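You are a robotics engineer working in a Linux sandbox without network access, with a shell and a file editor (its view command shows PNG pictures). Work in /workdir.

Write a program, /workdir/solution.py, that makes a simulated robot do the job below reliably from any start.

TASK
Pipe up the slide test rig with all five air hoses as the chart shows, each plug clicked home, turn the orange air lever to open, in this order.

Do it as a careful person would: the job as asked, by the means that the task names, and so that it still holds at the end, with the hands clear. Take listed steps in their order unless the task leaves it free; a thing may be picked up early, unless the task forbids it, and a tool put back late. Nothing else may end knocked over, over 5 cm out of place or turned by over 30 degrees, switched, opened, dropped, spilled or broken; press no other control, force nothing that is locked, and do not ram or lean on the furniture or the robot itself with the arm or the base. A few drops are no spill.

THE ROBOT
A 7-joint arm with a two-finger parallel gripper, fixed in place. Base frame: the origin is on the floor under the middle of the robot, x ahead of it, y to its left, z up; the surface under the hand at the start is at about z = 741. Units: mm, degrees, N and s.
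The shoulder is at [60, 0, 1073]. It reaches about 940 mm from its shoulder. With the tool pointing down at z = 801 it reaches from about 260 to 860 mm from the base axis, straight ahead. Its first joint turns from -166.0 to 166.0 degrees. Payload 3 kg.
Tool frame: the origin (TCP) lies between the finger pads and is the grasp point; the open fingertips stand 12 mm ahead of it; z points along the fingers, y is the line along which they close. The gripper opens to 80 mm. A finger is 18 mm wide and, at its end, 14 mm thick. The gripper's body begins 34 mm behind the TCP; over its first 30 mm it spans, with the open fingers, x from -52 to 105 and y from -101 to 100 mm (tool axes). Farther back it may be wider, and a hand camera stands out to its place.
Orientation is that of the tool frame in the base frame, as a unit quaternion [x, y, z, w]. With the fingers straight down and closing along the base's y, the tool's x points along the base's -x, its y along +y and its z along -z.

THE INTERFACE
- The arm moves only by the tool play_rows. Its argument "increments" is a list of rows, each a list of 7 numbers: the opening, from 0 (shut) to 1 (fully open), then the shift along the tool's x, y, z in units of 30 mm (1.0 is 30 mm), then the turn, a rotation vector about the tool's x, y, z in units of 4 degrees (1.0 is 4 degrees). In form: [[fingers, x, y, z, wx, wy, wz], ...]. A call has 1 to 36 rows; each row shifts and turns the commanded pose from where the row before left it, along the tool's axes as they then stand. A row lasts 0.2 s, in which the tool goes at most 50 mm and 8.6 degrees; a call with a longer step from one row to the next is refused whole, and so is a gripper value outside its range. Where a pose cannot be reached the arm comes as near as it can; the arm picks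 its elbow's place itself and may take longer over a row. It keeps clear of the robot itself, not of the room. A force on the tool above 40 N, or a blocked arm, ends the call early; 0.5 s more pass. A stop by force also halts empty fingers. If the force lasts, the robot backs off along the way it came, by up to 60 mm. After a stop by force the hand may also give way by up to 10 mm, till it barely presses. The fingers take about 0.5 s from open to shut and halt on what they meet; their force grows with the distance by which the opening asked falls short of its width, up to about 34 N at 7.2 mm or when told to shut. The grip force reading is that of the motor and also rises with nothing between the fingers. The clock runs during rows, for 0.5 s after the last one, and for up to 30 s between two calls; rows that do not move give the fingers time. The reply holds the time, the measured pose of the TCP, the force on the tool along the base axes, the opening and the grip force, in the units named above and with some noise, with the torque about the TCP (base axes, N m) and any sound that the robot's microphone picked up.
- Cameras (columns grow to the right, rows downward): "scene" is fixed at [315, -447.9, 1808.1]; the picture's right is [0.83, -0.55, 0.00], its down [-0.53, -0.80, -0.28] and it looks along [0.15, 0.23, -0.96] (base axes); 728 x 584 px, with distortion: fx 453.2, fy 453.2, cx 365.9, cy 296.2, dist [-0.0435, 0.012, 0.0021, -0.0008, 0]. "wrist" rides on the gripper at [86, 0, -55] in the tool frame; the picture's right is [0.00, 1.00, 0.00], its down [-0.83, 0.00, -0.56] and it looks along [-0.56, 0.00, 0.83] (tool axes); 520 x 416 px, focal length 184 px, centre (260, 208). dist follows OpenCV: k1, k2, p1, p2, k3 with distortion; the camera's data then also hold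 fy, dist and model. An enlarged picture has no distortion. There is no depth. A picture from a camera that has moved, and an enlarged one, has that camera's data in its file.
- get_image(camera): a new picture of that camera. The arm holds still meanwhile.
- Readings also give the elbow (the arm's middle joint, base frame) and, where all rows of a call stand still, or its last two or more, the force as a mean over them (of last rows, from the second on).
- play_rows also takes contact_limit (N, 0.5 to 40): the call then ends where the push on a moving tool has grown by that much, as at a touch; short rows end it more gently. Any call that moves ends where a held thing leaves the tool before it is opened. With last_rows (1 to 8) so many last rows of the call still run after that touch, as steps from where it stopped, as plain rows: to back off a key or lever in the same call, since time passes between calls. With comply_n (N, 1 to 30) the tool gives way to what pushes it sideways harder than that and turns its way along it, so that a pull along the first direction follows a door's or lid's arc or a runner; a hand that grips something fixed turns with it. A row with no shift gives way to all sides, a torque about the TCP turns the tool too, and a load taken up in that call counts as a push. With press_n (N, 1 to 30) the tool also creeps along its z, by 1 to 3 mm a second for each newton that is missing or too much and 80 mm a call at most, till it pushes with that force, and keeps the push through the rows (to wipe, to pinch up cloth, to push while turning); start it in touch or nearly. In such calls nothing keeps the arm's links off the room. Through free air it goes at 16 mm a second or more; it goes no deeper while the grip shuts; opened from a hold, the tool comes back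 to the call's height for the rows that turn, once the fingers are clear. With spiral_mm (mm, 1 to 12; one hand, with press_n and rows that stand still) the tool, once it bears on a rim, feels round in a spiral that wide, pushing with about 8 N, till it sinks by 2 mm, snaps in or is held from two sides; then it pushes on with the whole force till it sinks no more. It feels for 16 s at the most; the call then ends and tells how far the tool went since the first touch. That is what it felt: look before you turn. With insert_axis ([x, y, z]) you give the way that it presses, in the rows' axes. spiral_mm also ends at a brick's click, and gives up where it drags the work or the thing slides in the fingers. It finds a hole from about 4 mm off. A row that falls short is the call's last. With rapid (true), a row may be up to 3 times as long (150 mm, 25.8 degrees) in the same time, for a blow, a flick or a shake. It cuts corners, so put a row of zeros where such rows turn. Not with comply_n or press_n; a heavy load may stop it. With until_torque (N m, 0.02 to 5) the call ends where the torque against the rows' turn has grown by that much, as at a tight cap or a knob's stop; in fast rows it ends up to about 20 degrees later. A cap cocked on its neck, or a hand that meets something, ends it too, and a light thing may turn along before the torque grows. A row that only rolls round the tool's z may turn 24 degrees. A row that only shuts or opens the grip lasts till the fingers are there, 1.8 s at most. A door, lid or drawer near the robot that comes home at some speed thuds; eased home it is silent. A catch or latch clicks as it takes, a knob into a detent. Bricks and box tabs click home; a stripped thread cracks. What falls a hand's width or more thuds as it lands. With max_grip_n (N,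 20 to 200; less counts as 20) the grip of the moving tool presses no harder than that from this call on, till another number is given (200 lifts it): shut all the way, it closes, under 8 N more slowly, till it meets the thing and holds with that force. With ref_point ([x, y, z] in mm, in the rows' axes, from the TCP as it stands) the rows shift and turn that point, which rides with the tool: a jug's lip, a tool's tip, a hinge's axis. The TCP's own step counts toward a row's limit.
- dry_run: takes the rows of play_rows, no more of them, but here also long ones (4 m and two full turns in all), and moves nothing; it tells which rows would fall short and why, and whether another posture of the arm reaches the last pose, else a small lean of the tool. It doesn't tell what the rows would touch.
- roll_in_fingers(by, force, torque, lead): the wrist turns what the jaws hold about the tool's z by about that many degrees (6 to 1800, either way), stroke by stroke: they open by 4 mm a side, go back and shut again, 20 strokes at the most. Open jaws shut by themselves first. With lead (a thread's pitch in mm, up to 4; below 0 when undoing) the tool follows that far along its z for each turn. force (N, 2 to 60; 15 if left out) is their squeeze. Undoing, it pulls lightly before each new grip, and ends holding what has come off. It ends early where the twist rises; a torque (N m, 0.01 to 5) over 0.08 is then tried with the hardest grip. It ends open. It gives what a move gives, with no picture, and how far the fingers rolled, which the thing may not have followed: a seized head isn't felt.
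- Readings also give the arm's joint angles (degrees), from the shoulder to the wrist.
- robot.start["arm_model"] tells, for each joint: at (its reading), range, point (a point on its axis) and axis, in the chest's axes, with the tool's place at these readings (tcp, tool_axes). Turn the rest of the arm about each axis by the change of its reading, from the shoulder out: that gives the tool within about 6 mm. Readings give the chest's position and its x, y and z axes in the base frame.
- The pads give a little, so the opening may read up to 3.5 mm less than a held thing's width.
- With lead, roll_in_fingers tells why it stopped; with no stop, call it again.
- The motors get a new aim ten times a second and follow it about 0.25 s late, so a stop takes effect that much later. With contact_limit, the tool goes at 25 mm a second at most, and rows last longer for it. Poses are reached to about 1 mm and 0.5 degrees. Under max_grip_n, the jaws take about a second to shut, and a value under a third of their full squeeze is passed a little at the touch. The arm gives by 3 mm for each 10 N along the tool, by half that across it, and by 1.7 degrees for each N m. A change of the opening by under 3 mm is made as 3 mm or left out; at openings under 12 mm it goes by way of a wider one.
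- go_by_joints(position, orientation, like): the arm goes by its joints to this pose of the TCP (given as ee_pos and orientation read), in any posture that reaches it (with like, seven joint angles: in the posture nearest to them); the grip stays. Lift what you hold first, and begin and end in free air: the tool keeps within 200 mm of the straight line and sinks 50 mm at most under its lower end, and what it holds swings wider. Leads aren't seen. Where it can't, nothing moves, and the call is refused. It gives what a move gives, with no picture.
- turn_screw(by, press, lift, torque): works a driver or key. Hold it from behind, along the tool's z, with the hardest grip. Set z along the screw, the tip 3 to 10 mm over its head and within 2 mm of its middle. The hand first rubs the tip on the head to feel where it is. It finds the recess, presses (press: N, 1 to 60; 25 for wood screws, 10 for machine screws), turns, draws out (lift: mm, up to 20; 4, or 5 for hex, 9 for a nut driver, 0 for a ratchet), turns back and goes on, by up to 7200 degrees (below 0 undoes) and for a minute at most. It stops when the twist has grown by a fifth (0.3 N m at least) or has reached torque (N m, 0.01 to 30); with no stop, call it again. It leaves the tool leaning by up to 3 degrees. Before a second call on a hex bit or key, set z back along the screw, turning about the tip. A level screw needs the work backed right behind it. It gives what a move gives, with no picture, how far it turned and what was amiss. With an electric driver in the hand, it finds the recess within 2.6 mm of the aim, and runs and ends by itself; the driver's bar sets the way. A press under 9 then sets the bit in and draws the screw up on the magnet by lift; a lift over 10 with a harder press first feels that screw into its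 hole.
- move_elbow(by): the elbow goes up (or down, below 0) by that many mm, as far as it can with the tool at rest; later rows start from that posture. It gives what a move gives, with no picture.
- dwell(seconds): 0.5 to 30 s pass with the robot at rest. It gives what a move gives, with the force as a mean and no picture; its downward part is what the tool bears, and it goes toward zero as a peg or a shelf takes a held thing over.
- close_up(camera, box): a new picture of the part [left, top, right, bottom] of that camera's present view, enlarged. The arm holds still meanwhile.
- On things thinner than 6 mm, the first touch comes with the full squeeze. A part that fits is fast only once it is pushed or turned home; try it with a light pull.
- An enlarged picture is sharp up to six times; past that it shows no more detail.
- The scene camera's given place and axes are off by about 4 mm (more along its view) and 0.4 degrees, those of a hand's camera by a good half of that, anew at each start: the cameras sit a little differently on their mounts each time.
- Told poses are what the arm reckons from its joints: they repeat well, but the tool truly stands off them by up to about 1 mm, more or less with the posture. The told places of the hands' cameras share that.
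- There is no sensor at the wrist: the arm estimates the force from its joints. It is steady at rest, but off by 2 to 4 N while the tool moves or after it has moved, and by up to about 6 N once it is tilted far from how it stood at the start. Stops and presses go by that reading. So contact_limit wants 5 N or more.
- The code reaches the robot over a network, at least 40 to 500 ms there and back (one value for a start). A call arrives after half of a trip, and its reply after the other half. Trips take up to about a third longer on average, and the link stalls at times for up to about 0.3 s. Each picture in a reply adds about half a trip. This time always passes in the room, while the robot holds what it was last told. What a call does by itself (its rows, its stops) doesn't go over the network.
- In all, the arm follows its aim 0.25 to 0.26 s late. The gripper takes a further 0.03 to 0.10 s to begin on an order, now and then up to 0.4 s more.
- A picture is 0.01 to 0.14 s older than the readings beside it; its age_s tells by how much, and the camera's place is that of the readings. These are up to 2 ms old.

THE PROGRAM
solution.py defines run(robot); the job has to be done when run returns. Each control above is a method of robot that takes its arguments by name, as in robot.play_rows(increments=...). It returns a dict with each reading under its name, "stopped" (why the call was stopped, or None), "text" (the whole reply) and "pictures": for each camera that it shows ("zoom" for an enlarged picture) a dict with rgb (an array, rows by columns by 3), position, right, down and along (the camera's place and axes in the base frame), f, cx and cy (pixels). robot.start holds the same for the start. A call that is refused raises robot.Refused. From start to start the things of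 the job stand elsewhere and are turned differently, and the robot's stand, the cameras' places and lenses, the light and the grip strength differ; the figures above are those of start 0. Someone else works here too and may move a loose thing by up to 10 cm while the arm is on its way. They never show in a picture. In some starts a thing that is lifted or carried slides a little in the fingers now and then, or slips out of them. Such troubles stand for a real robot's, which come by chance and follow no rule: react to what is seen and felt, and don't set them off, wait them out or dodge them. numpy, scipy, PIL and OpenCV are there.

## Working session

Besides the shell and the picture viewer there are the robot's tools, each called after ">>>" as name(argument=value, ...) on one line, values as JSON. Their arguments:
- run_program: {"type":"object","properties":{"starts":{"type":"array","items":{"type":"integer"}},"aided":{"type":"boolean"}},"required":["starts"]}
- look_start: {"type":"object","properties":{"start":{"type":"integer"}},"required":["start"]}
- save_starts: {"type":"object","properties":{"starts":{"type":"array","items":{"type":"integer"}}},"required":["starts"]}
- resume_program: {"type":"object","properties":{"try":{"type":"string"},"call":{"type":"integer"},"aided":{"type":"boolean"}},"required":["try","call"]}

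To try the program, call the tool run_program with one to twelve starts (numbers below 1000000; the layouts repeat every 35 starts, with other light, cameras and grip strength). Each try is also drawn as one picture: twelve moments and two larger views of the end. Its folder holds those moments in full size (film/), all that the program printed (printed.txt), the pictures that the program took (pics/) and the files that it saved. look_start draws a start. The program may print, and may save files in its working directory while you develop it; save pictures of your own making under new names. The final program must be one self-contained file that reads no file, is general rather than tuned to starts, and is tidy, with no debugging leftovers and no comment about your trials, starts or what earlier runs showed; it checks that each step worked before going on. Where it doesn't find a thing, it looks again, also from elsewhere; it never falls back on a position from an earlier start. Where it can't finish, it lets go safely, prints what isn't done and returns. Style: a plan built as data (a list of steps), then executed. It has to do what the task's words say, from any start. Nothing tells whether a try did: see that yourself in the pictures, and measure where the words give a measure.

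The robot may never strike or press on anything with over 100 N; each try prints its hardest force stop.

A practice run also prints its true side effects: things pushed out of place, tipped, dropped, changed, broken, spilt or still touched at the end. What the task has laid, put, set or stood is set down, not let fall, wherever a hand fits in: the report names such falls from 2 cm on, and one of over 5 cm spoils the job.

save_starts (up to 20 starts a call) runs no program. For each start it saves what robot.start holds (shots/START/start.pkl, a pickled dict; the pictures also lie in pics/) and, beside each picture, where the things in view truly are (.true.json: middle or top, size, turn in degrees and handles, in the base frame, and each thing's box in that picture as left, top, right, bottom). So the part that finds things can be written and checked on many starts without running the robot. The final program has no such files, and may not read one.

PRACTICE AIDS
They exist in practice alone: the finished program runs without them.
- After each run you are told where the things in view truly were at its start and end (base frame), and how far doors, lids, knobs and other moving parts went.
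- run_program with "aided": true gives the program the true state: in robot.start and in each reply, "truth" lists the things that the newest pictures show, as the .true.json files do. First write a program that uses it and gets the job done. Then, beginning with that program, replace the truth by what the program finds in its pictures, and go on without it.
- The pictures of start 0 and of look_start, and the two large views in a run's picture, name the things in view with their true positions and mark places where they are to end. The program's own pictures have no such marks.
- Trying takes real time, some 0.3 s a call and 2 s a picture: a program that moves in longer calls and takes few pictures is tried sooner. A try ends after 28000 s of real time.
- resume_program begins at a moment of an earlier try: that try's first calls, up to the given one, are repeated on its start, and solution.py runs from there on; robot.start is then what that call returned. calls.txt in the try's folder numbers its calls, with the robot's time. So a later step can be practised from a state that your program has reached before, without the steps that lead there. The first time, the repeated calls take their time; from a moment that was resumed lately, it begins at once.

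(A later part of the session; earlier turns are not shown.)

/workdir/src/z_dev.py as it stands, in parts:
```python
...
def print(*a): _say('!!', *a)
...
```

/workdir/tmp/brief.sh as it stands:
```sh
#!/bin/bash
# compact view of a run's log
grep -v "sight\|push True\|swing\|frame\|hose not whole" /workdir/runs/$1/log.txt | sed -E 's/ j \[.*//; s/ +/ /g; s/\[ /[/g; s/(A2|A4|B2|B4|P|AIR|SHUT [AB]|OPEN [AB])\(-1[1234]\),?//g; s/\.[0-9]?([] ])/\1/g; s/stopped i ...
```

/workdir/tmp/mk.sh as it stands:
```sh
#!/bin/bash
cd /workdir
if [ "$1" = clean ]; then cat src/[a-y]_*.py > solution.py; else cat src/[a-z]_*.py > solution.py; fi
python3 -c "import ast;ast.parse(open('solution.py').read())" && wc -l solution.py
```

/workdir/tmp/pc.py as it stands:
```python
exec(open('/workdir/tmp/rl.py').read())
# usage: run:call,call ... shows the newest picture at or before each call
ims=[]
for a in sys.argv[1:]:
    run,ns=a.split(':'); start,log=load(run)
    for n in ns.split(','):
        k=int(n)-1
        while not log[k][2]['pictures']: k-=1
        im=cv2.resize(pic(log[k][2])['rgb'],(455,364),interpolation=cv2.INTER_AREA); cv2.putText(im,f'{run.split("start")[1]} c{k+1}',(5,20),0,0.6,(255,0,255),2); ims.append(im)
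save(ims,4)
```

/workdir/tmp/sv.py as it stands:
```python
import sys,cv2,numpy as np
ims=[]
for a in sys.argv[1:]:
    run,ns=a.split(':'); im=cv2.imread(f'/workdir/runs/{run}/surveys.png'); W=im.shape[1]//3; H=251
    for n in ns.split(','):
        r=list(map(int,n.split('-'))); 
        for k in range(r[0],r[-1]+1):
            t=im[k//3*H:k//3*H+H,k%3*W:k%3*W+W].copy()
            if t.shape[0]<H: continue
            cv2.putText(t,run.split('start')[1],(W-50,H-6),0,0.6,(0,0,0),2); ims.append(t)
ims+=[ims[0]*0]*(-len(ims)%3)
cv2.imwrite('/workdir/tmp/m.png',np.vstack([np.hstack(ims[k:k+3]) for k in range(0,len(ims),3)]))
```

View /workdir/tmp/m.png

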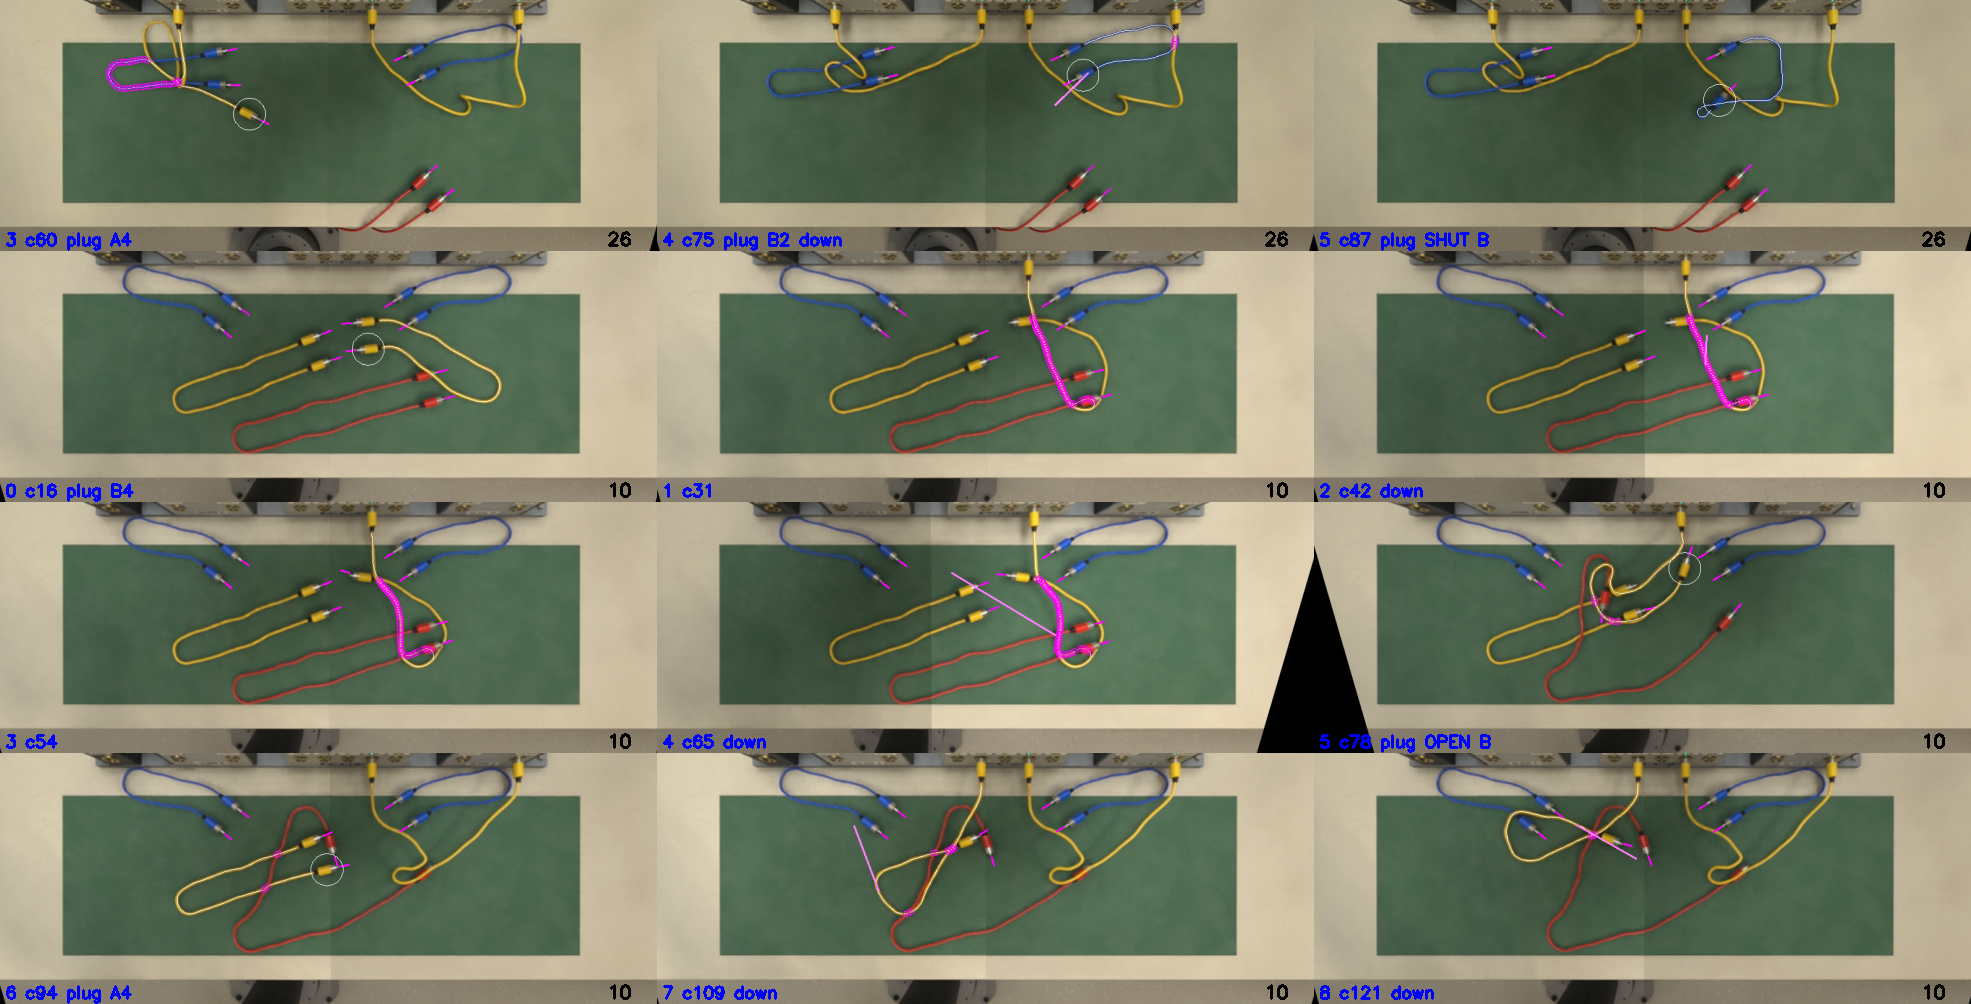

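```bash
cd /workdir; python3 tmp/sv.py 017_start26:6 017_start10:9-16; cp tmp/m.png tmp/m2.png; python3 tmp/sv.py 017_start31:0-14; tmp/brief.sh 017_start31 130 | grep -v "survey\|set down" | head -70
```

```text
[24s c15] PLUG yellow B4 [-100 -16 65] cost 0 [-103 -22 757 65 12 ] False
[37s c21] took cost 0 [-104 -23 757 67 12 ] open 21 dz -0 w 11.5
[51s c30] TUG yellow
[64s c36] took cost 0 [-110 -157 754 62 0 ] open 17 dz 0 w 2.5
[72s c42] TUG yellow
[84s c48] took cost 0 [-148 -125 754 40 0 ] open 17 dz 0 w 2.5
[93s c54] TUG yellow
[105s c60] took cost 0 [-150 -165 754 12 0 ] open 17 dz 0 w 2.5
[115s c66] TUG yellow
[126s c72] took cost 0 [-113 -161 754 45 0 ] open 17 dz 0 w 2.5
[134s c78] TUG yellow
[146s c84] took cost 0 [-99 -120 754 31 0 ] open 17 dz 0 w 2.5
[155s c90] TUG yellow
[166s c96] took cost 0 [-87 -141 754 27 0 ] open 17 dz 0 w 2.5
[180s c102] TUG yellow
[191s c108] took cost 0 [-148 -136 754 35 0 ] open 26 dz 0 w 2.8
[200s c114] TUG yellow
[211s c120] took cost 0 [-109 -113 754 31 0 ] open 17 dz 0 w 2.8
[219s c124] play_rows None ['heard: pop'] F [-1.5, -0.1, 1]
[219s c126] PLUG yellow B4 [-176 177 -128] cost 1 [-173 180 757 -98 12 ] False
[232s c132] took cost 1 [-173 179 757 -99 12 ] open 33 dz 0 w 11.5
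[248s c141] PLUG yellow OPEN B [-216 205 -123 ] cost 6 [-213 211 755 15 0 ] True
[253s c143] !! B4 - OPEN B: there is no room for the jaws
[256s c146] TUG yellow
[269s c152] took cost 0 [-159 253 754 19 0 ] open 17 dz 0 w 2.8
[278s c158] PLUG yellow OPEN B [-144 261 -156] cost 5 [-141 262 757 161 12 ] False
[292s c164] took cost 4 [-154 258 757 165 12 ] open 33 dz 1 w 11.5
[304s c167] LAY READY
[314s c173] TUG yellow
[322s c175] !! B4 - OPEN B: there is no room for the jaws
[326s c178] TUG yellow
[337s c184] took cost 3 [-114 -182 754 39 0 ] open 37 dz 0 w 2.5
[350s c190] PLUG yellow OPEN B [-207 -110 4] cost 0 [-214 -110 757 4 12 ] False
[362s c196] took cost 0 [-213 -109 757 4 12 ] open 21 dz -0 w 11.8
[376s c205] PLUG yellow OPEN A [-155 -155 31] cost 0 [-161 -158 757 31 12 ] False
[387s c211] took cost 0 [-161 -157 757 32 12 ] open 21 dz -0 w 11.5
[403s c220] TUG yellow
[413s c225] play_rows  3:  changed by as much as was aske [] F [0.2, 0.7, 0]
[413s c225] !! A4 - OPEN A: a finger came down on something
[417s c229] TUG yellow
[430s c235] took cost 11 [-85 37 756 -46 14 ] open 26 dz 1 w 2.5
[437s c236] !! A4 - OPEN A: the arm did not arrive (None)
[456s c242] play_rows None ['heard: pop, thud'] F [0.2, 0.2, 0]
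[456s c244] RESEAT OPEN A
[466s c248] play_rows None ['heard: pop'] F [0.5, 1.0, -0]
[479s c257] TUG yellow
[490s c262] play_rows  6:  changed by as much as was aske [] F [-0.9, -0.2, 1]
[491s c263] took cost 3 [-87 124 754 -21 0 ] open 37 dz 2 w 2.5
[495s c264] play_rows None ['heard: pop'] F [-0.6, 0.8, -0]
[503s c269] RESEAT OPEN A
[514s c273] play_rows None ['heard: pop'] F [-1.2, -0.2, 0]
[527s c282] TUG yellow
[540s c288] took cost 4 [-75 145 754 -17 0 ] open 50 dz 0 w 2.8
[553s c294] TUG yellow
[559s c295] play_rows None ['heard: thud'] F [-0.3, 0.5, 1]
[559s c296] !! A4 - OPEN A: the yellow hose is no longer where it was
[562s c299] TUG yellow
[574s c305] took cost 0 [-166 118 754 74 0 ] open 17 dz 0 w 2.8
[585s c311] PLUG yellow A4 [-113 131 -59] cost 11 [-117 137 757 -89 12 ] False
[591s c313] !! A4 - OPEN A: the yellow plug is not where it was expected
[596s c316] PLUG yellow A4 [-127 41 -12 ] cost 4 [-130 41 757 -27 12 ] False
[605s c321] play_rows  4:  changed by as much as was aske [] F [-0.8, -0.4, 1]
[605s c321] !! A4 - OPEN A: a finger came down on something
[610s c325] PLUG yellow A4 [-177 143 -133] cost 1 [-174 146 757 -103 12 ] False
[622s c331] took cost 1 [-174 145 757 -102 12 ] open 33 dz 0 w 11.5
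[638s c340] PLUG blue SHUT B [-176 -41 -130] cost 0 [-171 -35 757 -130 12 ] False
[652s c346] took cost 0 [-171 -37 757 -116 12 ] open 26 dz 0 w 11.5
[668s c355] PLUG blue B2 [-113 16 61] cost 0 [-117 8 757 76 12 ] False
[680s c361] took cost 1 [-117 9 757 73 12 ] open 26 dz 1 w 11.5
[684s c363] LAY READY
```

View /workdir/tmp/m2.png

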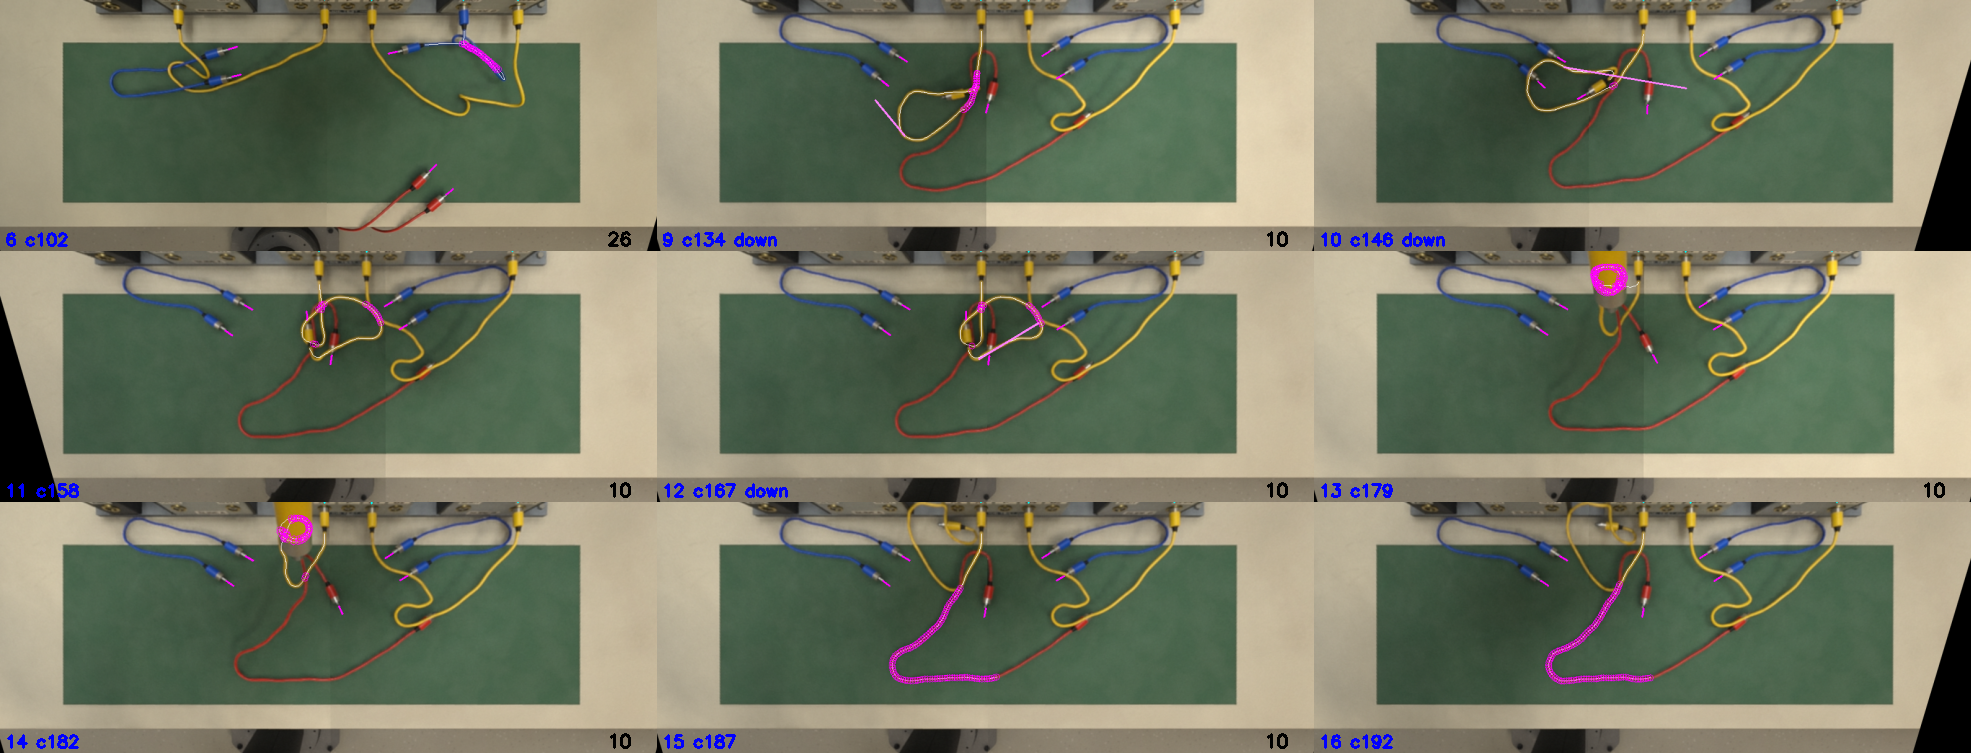

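View /workdir/tmp/m.png

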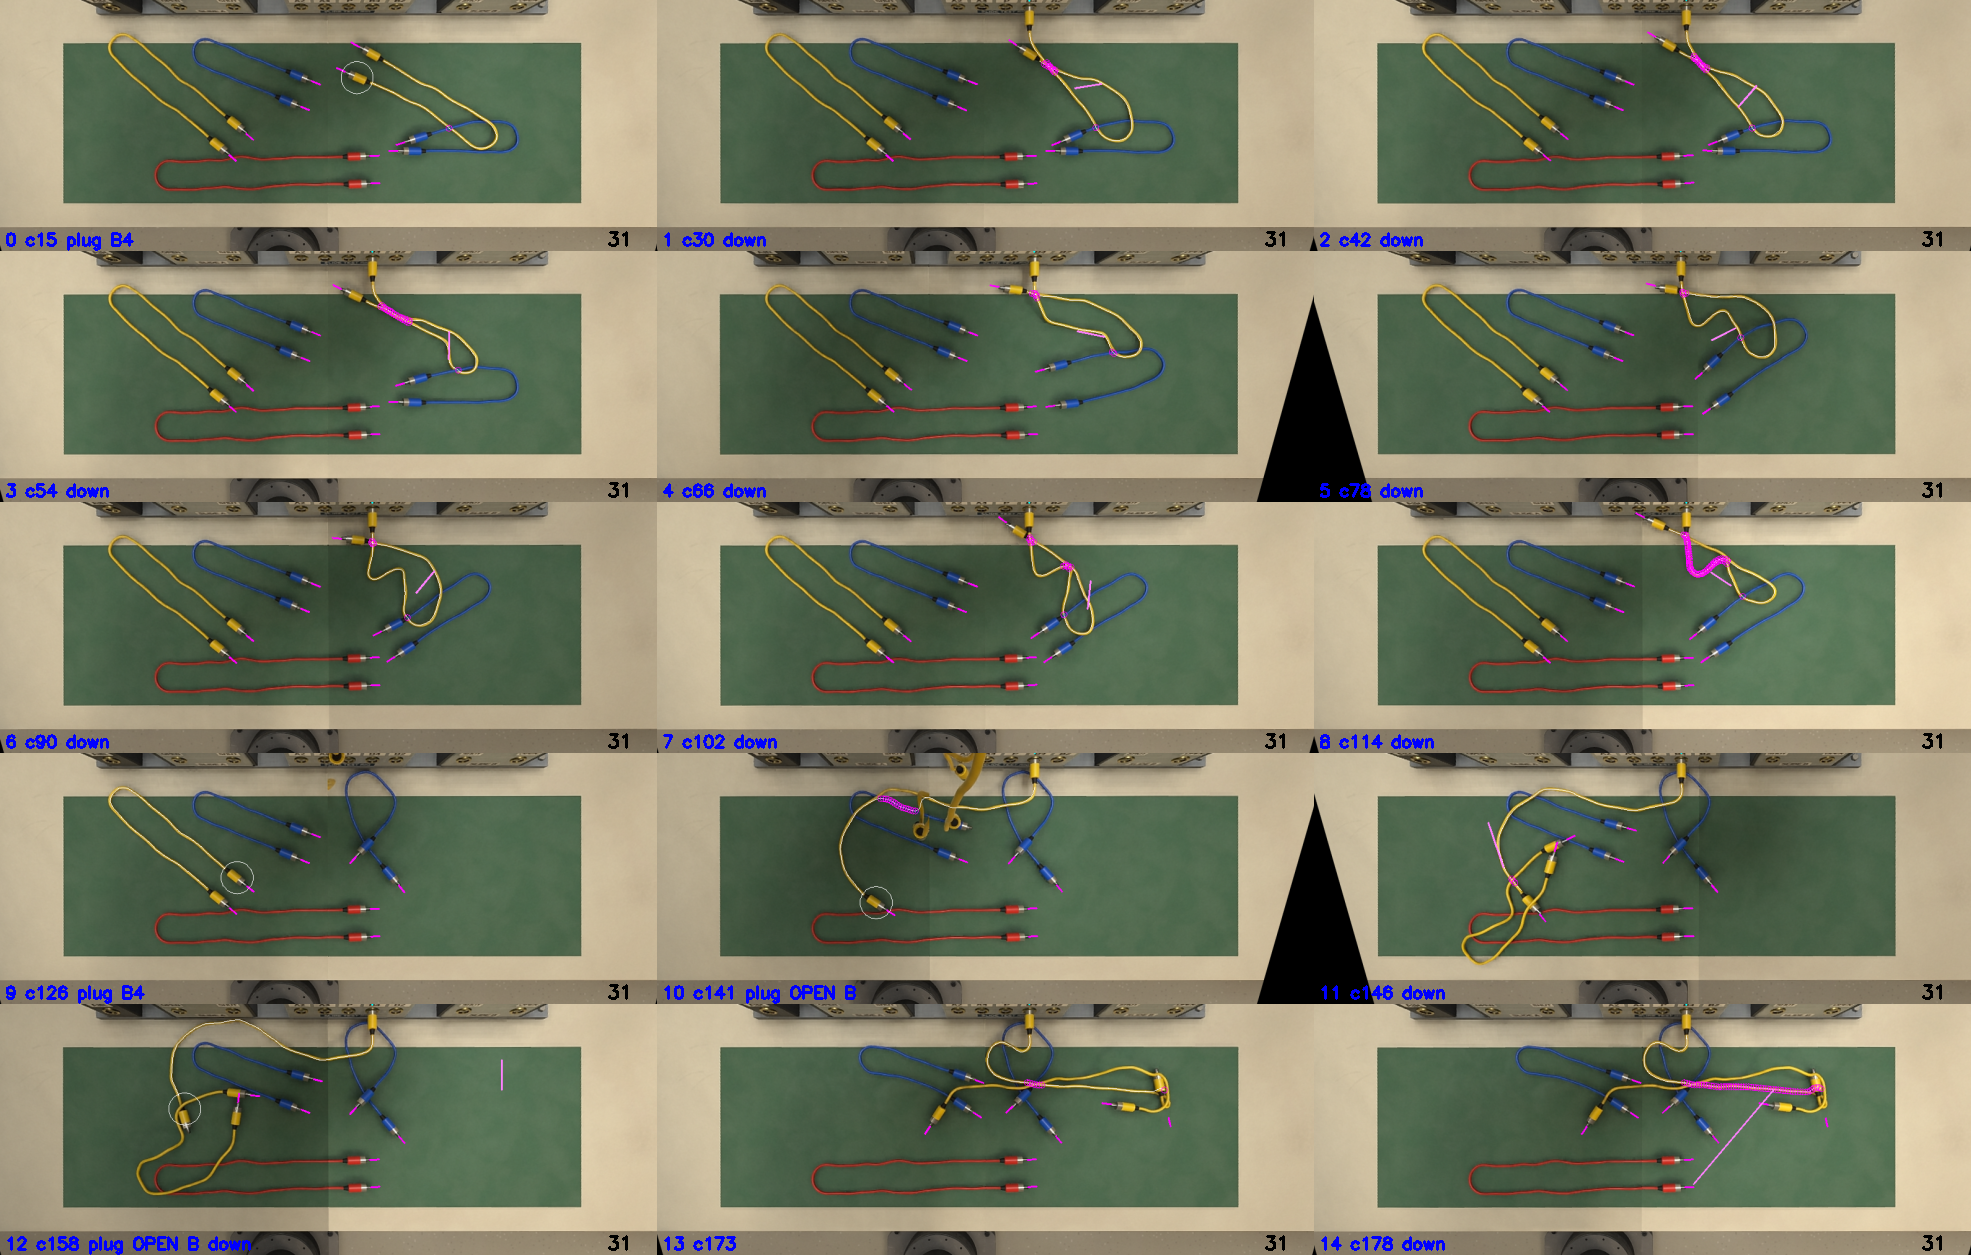

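```bash
cd /workdir; sed -n 114,127p runs/017_start31/calls.txt | cut -c1-220; echo; sed -n 170,180p runs/017_start10/calls.txt | cut -c1-220; grep -n "c11[4-9]\]\|c12[0-6]\]" runs/017_start31/log.txt | cut -c1-200; python3 tmp/pc.py 017_start31:116,125,126,128 017_start10:169,178,179,184
```

```text
114 200.7 s close_up
115 204.7 s play_rows
116 205.0 s close_up
117 205.6 s dry_run
118 207.6 s play_rows
119 209.6 s play_rows
120 210.8 s play_rows
121 213.2 s play_rows
122 215.4 s play_rows
123 216.6 s play_rows
124 219.4 s play_rows
125 219.7 s close_up
126 220.1 s close_up
127 225.5 s play_rows

170 318.4 s dry_run
171 320.9 s play_rows
172 322.9 s play_rows
173 324.1 s play_rows
174 329.6 s play_rows
175 331.7 s play_rows
176 332.9 s play_rows
177 335.7 s play_rows
178 336.0 s close_up
179 336.4 s close_up
180 339.4 s play_rows
36:[200s c114] survey 8 b:(-213 -94 124),(-173 -74 130),(-99 76 -111),(-140 93 -112) y:B4(-13),(-211 205 -131),(-177 177 -130),(-11 7 64) r:(-271 -17 -88),(-227 -15 -88)
37:[200s c114] TUG yellow
38:[211s c120]   took cost 0.0 [-109.9 -113.2  754.5   31.2    0. ] open 17 dz 0.6 w 2.8 j [ 25.  48.  -5.  97.   7.  35. -60.]
39:[211s c120]   set down [-89.4 -81.2 760.2  23.    0. ]
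40:[219s c124]     play_rows None ['heard: pop'] F [-1.5, -0.1, 1.2]
41:[219s c126] survey 9 b:(-127 -30 137),(-172 -69 -141),(-140 94 -113),(-99 77 -111) y:(-211 205 -130),(-177 177 -129) r:(-227 -15 -88),(-271 -17 -88)
42:[219s c126] PLUG yellow B4 [-176.6  177.  -128.7] cost 1.0 [-173.8  180.5  757.1  -98.7   12. ] False
```

View /workdir/tmp/m.png

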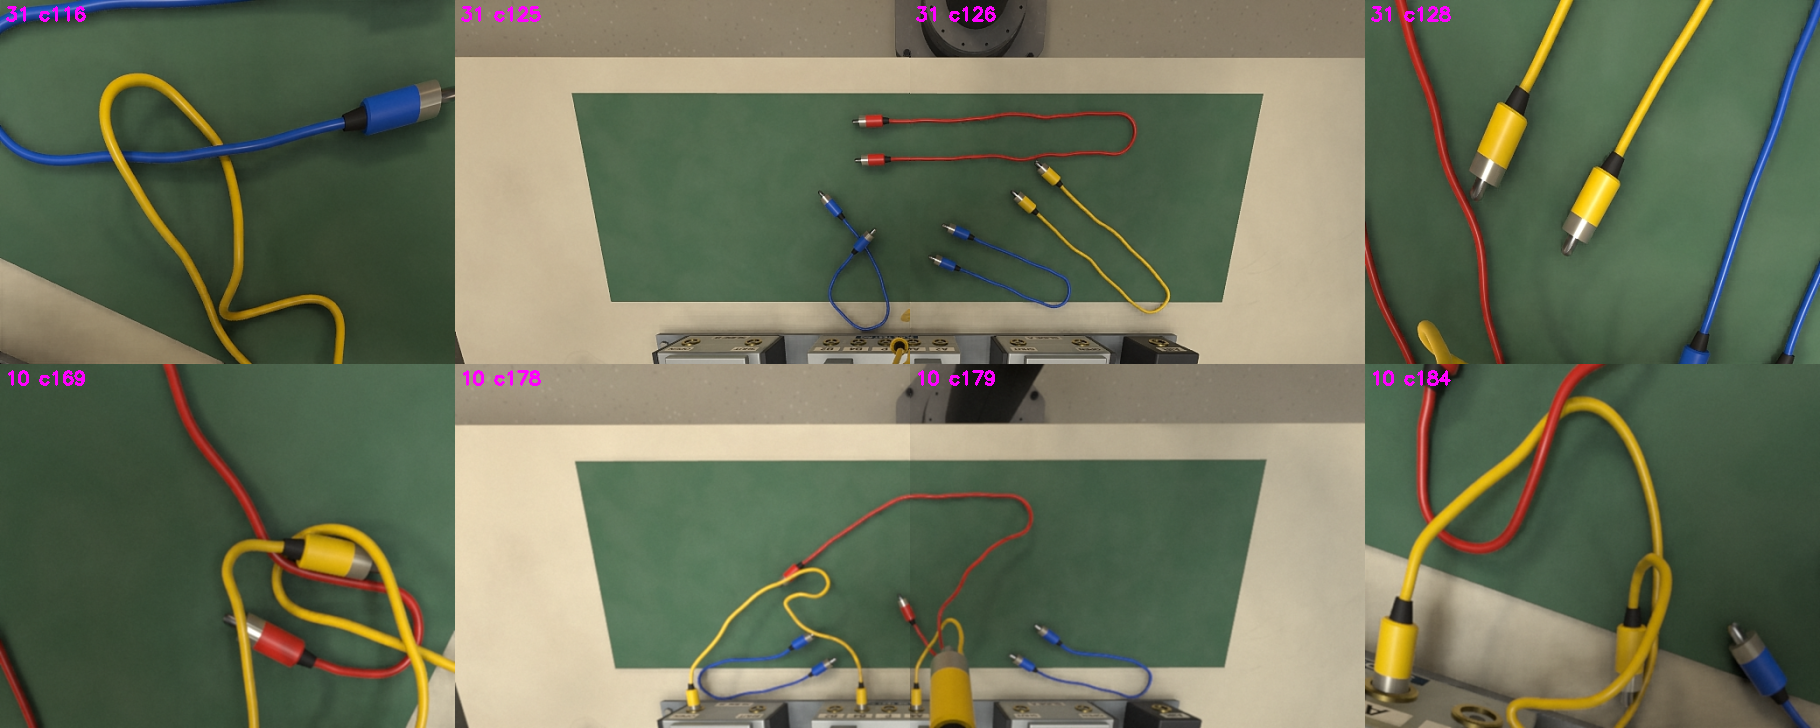

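```bash
cd /workdir; cat > solution.py <<'EOF'
import numpy as np, cv2
def run(robot):
    ims=[]
    def shot():
        ims.append(robot.close_up(camera='wrist',box=[160,200,360,360])['pictures']['zoom']['rgb'])
    o=robot.start['grip_width']/80
    shot()
    for dz in (15,25,40,60):
        r=robot.play_rows(increments=[[o,0,0,-dz/30/3,0,0,0]]*3); print(r['contact_force'],r['grip_width']); shot()
    r=robot.play_rows(increments=[[1,0,0,0,0,0,0]]*2); shot()
    cv2.imwrite('hang.png',np.vstack([np.hstack(ims[:3]),np.hstack(ims[3:6])])[:,:,::-1])
EOF
```

```text
(no output)
```

>>> resume_program(try="017_start31", call=123)

```text
start 31: the program ran to its end; ended at 226 s after 11 calls; force stops 0; side effects: ah yellow2 hose is still touched; picture: runs/018_start31/film.png
truly, at the start (base frame, mm): red air hose middle [392.0, 322.0, 744.0]; red hose plug middle [506.0, 185.0, 748.0], turned -133.0 degrees; red hose plug middle [536.0, 217.0, 748.0], turned -133.0 degrees; yellow air hose middle [400.0, 521.0, 744.0]; yellow hose plug middle [392.0, 384.0, 748.0], turned -174.0 degrees; yellow hose plug middle [436.0, 388.0, 748.0], turned -174.0 degrees; blue air hose middle [502.0, 457.0, 745.0]; blue hose plug middle [521.0, 355.0, 748.0], turned -158.0 degrees; blue hose plug middle [562.0, 372.0, 748.0], turned -158.0 degrees; yellow air hose middle [685.0, 181.0, 745.0]; yellow hose plug middle [626.0, 306.0, 748.0], turned 22.0 degrees; yellow hose plug middle [668.0, 317.0, 748.0], turned 16.0 degrees; blue air hose middle [691.0, 102.0, 745.0]; blue hose plug middle [603.0, 162.0, 748.0], turned 44.0 degrees; blue hose plug middle [625.0, 169.0, 749.0], turned 63.0 degrees; orange air lever middle [483.0, 629.0, 836.0],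 turned to 0.0 degrees (shut 0.0, open 90.0)
truly, at the end (base frame, mm): red air hose middle [392.0, 322.0, 744.0]; red hose plug middle [506.0, 185.0, 748.0], turned -133.0 degrees; red hose plug middle [536.0, 217.0, 748.0], turned -133.0 degrees; yellow air hose middle [400.0, 521.0, 744.0]; yellow hose plug middle [392.0, 384.0, 748.0], turned -174.0 degrees; yellow hose plug middle [436.0, 388.0, 748.0], turned -174.0 degrees; blue air hose middle [502.0, 457.0, 745.0]; blue hose plug middle [521.0, 355.0, 748.0], turned -158.0 degrees; blue hose plug middle [562.0, 372.0, 748.0], turned -158.0 degrees; yellow air hose middle [700.0, 287.0, 823.0]; yellow hose plug middle [701.0, 354.0, 783.0], turned -43.0 degrees; yellow hose plug middle [658.0, 403.0, 746.0], turned 32.0 degrees; blue air hose middle [692.0, 227.0, 775.0]; blue hose plug middle [600.0, 162.0, 749.0], turned 117.0 degrees; blue hose plug middle [636.0, 213.0, 757.0], turned -139.0 degrees; orange air lever middle [483.0, 629.0, 836.0], turned to 0.0 degrees (shut 0.0, open 90.0)
truly, parts that move: orange air lever turns from 0 (shut) to 90 (open) degrees: 0 at the start, 0 to 0 on the way, 0 at the end
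[-0.2, 0.0, -0.2] 19.9
[-1.2, 0.5, -0.6] 19.9
[-0.1, 1.6, 0.7] 19.9
[0.1, 0.9, -1.1] 19.9
```

>>> resume_program(try="017_start10", call=176)

```text
start 10: the program ran to its end; ended at 343 s after 11 calls; force stops 0; side effects: ah yellow1 hose is still touched; picture: runs/019_start10/film.png
truly, at the start (base frame, mm): red air hose middle [364.0, -172.0, 744.0]; red hose plug middle [390.0, -348.0, 748.0], turned -164.0 degrees; red hose plug middle [433.0, -336.0, 748.0], turned -164.0 degrees; yellow air hose middle [422.0, -34.0, 744.0]; yellow hose plug middle [450.0, -169.0, 748.0], turned -159.0 degrees; yellow hose plug middle [491.0, -153.0, 748.0], turned -159.0 degrees; blue air hose middle [572.0, 79.0, 744.0]; blue hose plug middle [516.0, 1.0, 748.0], turned 142.0 degrees; blue hose plug middle [550.0, -26.0, 748.0], turned 142.0 degrees; yellow air hose middle [455.0, -364.0, 747.0]; yellow hose plug middle [475.0, -244.0, 748.0], turned 7.0 degrees; yellow hose plug middle [518.0, -239.0, 748.0], turned 7.0 degrees; blue air hose middle [576.0, -406.0, 744.0]; blue hose plug middle [525.0, -325.0, 748.0], turned 33.0 degrees; blue hose plug middle [561.0, -302.0, 748.0], turned 33.0 degrees; orange air lever middle [636.0, 104.0, 836.0], turned to 0.0 degrees (shut 0.0, open 90.0)
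truly, at the end (base frame, mm): red air hose middle [413.0, -156.0, 745.0]; red hose plug middle [439.0, -337.0, 749.0], turned -139.0 degrees; red hose plug middle [485.0, -191.0, 749.0], turned 81.0 degrees; yellow air hose middle [525.0, -192.0, 815.0]; yellow hose plug middle [597.0, -175.0, 782.0], turned -90.0 degrees; yellow hose plug middle [480.0, -231.0, 879.0], turned 103.0 degrees; blue air hose middle [572.0, 78.0, 744.0]; blue hose plug middle [517.0, 0.0, 749.0], turned 145.0 degrees; blue hose plug middle [556.0, -30.0, 749.0], turned 149.0 degrees; yellow air hose middle [494.0, -340.0, 770.0]; yellow hose plug middle [595.0, -245.0, 782.0], turned -90.0 degrees; yellow hose plug middle [596.0, -460.0, 783.0], turned -90.0 degrees; blue air hose middle [576.0, -406.0, 744.0]; blue hose plug middle [525.0, -325.0, 748.0], turned 32.0 degrees; blue hose plug middle [561.0, -302.0, 748.0], turned 33.0 degrees; orange air lever middle [636.0, 104.0, 836.0], turned to 0.0 degrees (shut 0.0, open 90.0)
truly, parts that move: orange air lever turns from 0 (shut) to 90 (open) degrees: 0 at the start, 0 to 0 on the way, 0 at the end
[0.0, 1.2, -1.6] 20.4
[0.2, 1.3, -2.1] 20.4
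[-1.4, 2.7, -2.2] 20.4
[-0.3, 1.2, 0.0] 20.4
```

```bash
cd /workdir; python3 -c "
import cv2,numpy as np
a=[cv2.imread(f'runs/{r}/hang.png') for r in ('018_start31','019_start10')]
print(a[0].shape)
cv2.imwrite('tmp/m.png',cv2.resize(np.vstack(a),None,fx=0.8,fy=0.8,interpolation=cv2.INTER_AREA))"
```

```text
(832, 1560, 3)
```

View /workdir/tmp/m.png

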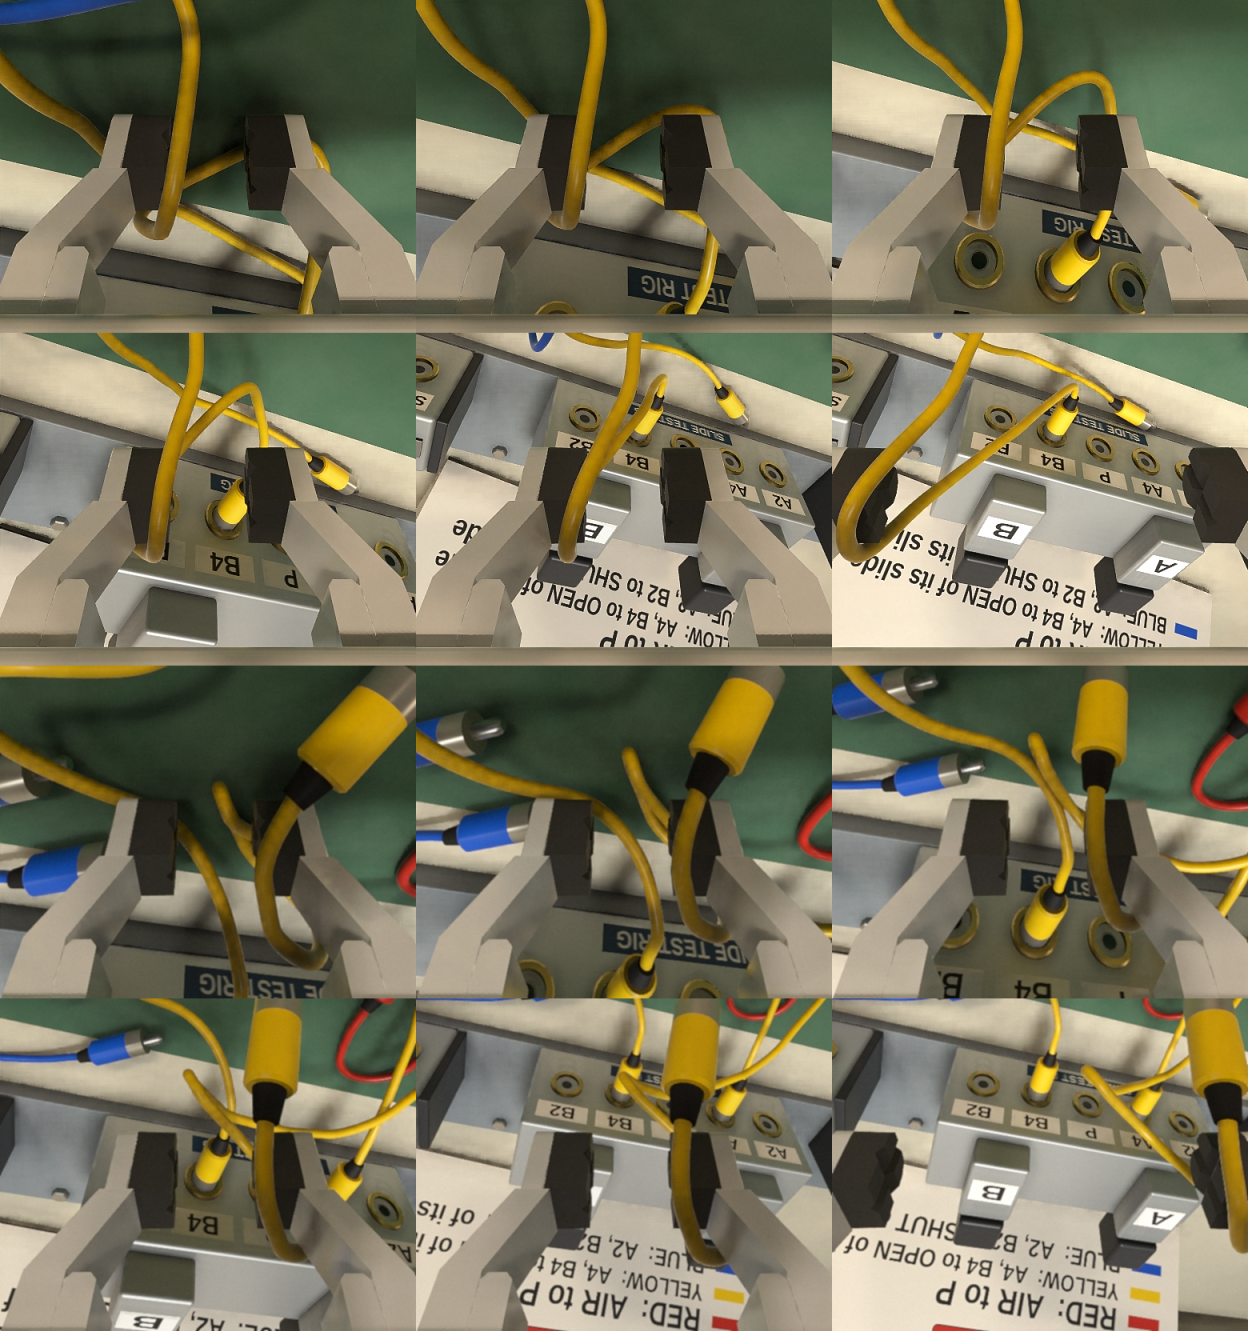

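```bash
cd /workdir; tmp/mk.sh; cat tmp/lay2.py | head -40; cat tmp/dev.py; ls shots | wc -l
```

```text
1457 solution.py
exec(open('tmp/lay.py').read().split("if __name__")[0])
ims=[]
def px(P): return np.round(np.c_[(480-P[:,1])/2.5,(20-P[:,0])/2.5]*8).astype(np.int32)
t=np.linspace(0,np.pi,30)
def loop(u1,u2,D): 
    return np.c_[-36-(D-36)*np.sin(t)**0.8,(u1+u2)/2+(u1-u2)/2*np.cos(t)]
for s in range(35):
    O,A,U,yaw,tt=rigframe(s)
    d=pickle.load(open(f'shots/{s}/start.pkl','rb'));c=d['pictures']['scene']
    uu,aa=np.meshgrid(np.arange(480,-480,-2.5),np.arange(20,-380,-2.5))
    P=O+aa[...,None]*A+uu[...,None]*U+[0,0,744]
    x,y=proj(c,P)
    im=cv2.remap(c['rgb'],x.astype('f4'),y.astype('f4'),cv2.INTER_LINEAR)
    for x in tt:
        if 'plug' in x['name']:
            p=np.array([(x['centre']-O)@A,(x['centre']-O)@U]); h=np.radians(x['yaw']+90-yaw); v=np.array([np.cos(h),np.sin(h)])
            col={'r':(255,0,0),'y':(255,220,0),'b':(0,80,255)}[x['name'][0]]
            cv2.polylines(im,[px(np.array([p-20*v,p+20*v]))],False,col,3,cv2.LINE_AA,3)
            cv2.polylines(im,[px(np.array([p+14*v,p+22*v]))],False,(255,255,255),2,cv2.LINE_AA,3)
    for L in (loop(35,250,240),loop(-35,-250,240)):
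        for q in px(L): cv2.circle(im,tuple(int(v) for v in q//8),1,(0,0,0),-1)
    cv2.putText(im,f'{s} {int(-O@A)},{int(-O@U)}',(230,150),0,0.5,(255,0,255),2); ims.append(im)
cv2.imwrite('tmp/m.png',np.vstack([np.hstack(ims[5*k:5*k+5]) for k in range(7)])[:,:,::-1])
import pickle,json,sys,glob,time
import numpy as np,cv2
np.set_printoptions(precision=1,suppress=True,linewidth=200)
def build(parts=None):
    return ''.join(open(f).read() for f in sorted(glob.glob('/workdir/src/[a-y]_*.py')))
exec(compile(build(),'sol','exec'),globals())
def true_frame(s):
    t=json.load(open(f'/workdir/shots/{s%35}/pics/000_scene.true.json'))['things']
    L=[x for x in t if 'lever' in x['name']][0]
    p=np.array(L['pivot']);h=np.array(L['handles'][0]); d=(p-h)[:2]
    yaw=np.round((np.degrees(np.arctan2(d[1],d[0]))-90)/45)*45
    return Frame(p[0],p[1],yaw).moved(-26,-350,0)
def tplugs(truth,F):
    return [(x['name'].split()[0],np.r_[F.from_base(x['centre']),wrap(x['yaw']+90-F.yaw),x['tilt']]) for x in truth if 'plug' in x['name']]
def save(ims,cols,f='/workdir/tmp/m.png'):
    ims=list(ims); H=max(i.shape[0] for i in ims); W=max(i.shape[1] for i in ims)
    o=np.zeros(((len(ims)+cols-1)//cols*H,cols*W,3),np.uint8)
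    for k,i in enumerate(ims): o[k//cols*H:k//cols*H+i.shape[0],k%cols*W:k%cols*W+i.shape[1]]=i
    cv2.imwrite(f,o[:,:,::-1])
35
```

```bash
cd /workdir; python3 tmp/lay2.py
```

```text
(no output)
```

View /workdir/tmp/m.png

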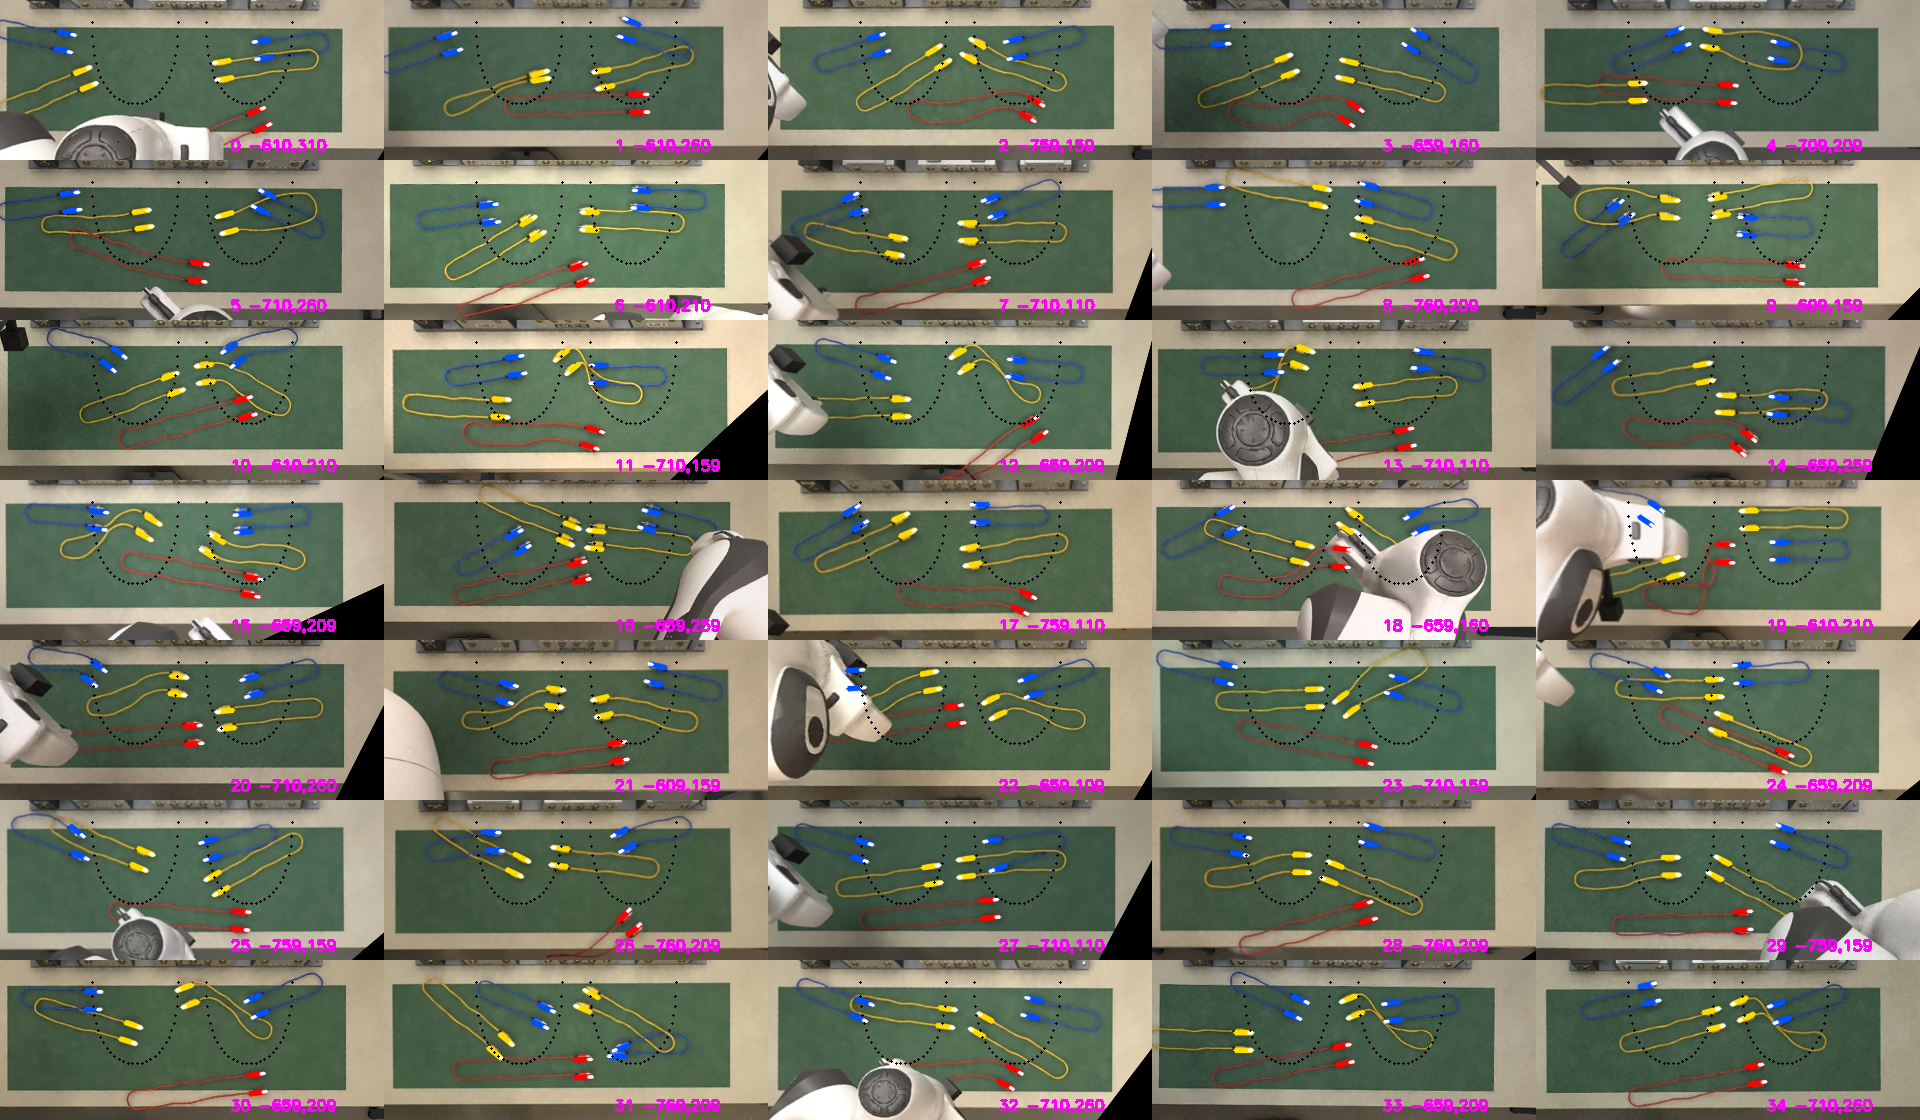

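```bash
cd /workdir; cat > solution.py <<'EOF'
import numpy as np, cv2
def run(robot):
    ims=[]
    def shot():
        ims.append(cv2.resize(robot.close_up(camera='wrist',box=[160,200,360,360])['pictures']['zoom']['rgb'],None,fx=.6,fy=.6,interpolation=cv2.INTER_AREA))
    s=-1 if robot.start['ee_pos'][1]>0 else 1
    o=robot.start['grip_width']/80
    robot.play_rows(increments=[[o,0,0,-.5,0,0,0]]*3); shot()
    robot.play_rows(increments=[[o,0,0,.45,0,0,0]]*3)
    robot.play_rows(increments=[[.75,0,0,0,0,0,0]]*2); shot()
    robot.play_rows(increments=[[.75,0,s*.5,0,0,0,0]]*2); shot()
    robot.play_rows(increments=[[.75,0,0,-.5,0,0,0]]*3); shot()
    robot.play_rows(increments=[[.75,0,0,-.5,0,0,0]]*3); shot()
    cv2.imwrite('hang.png',np.hstack(ims)[:,:,::-1])
EOF
```

```text
(no output)
```

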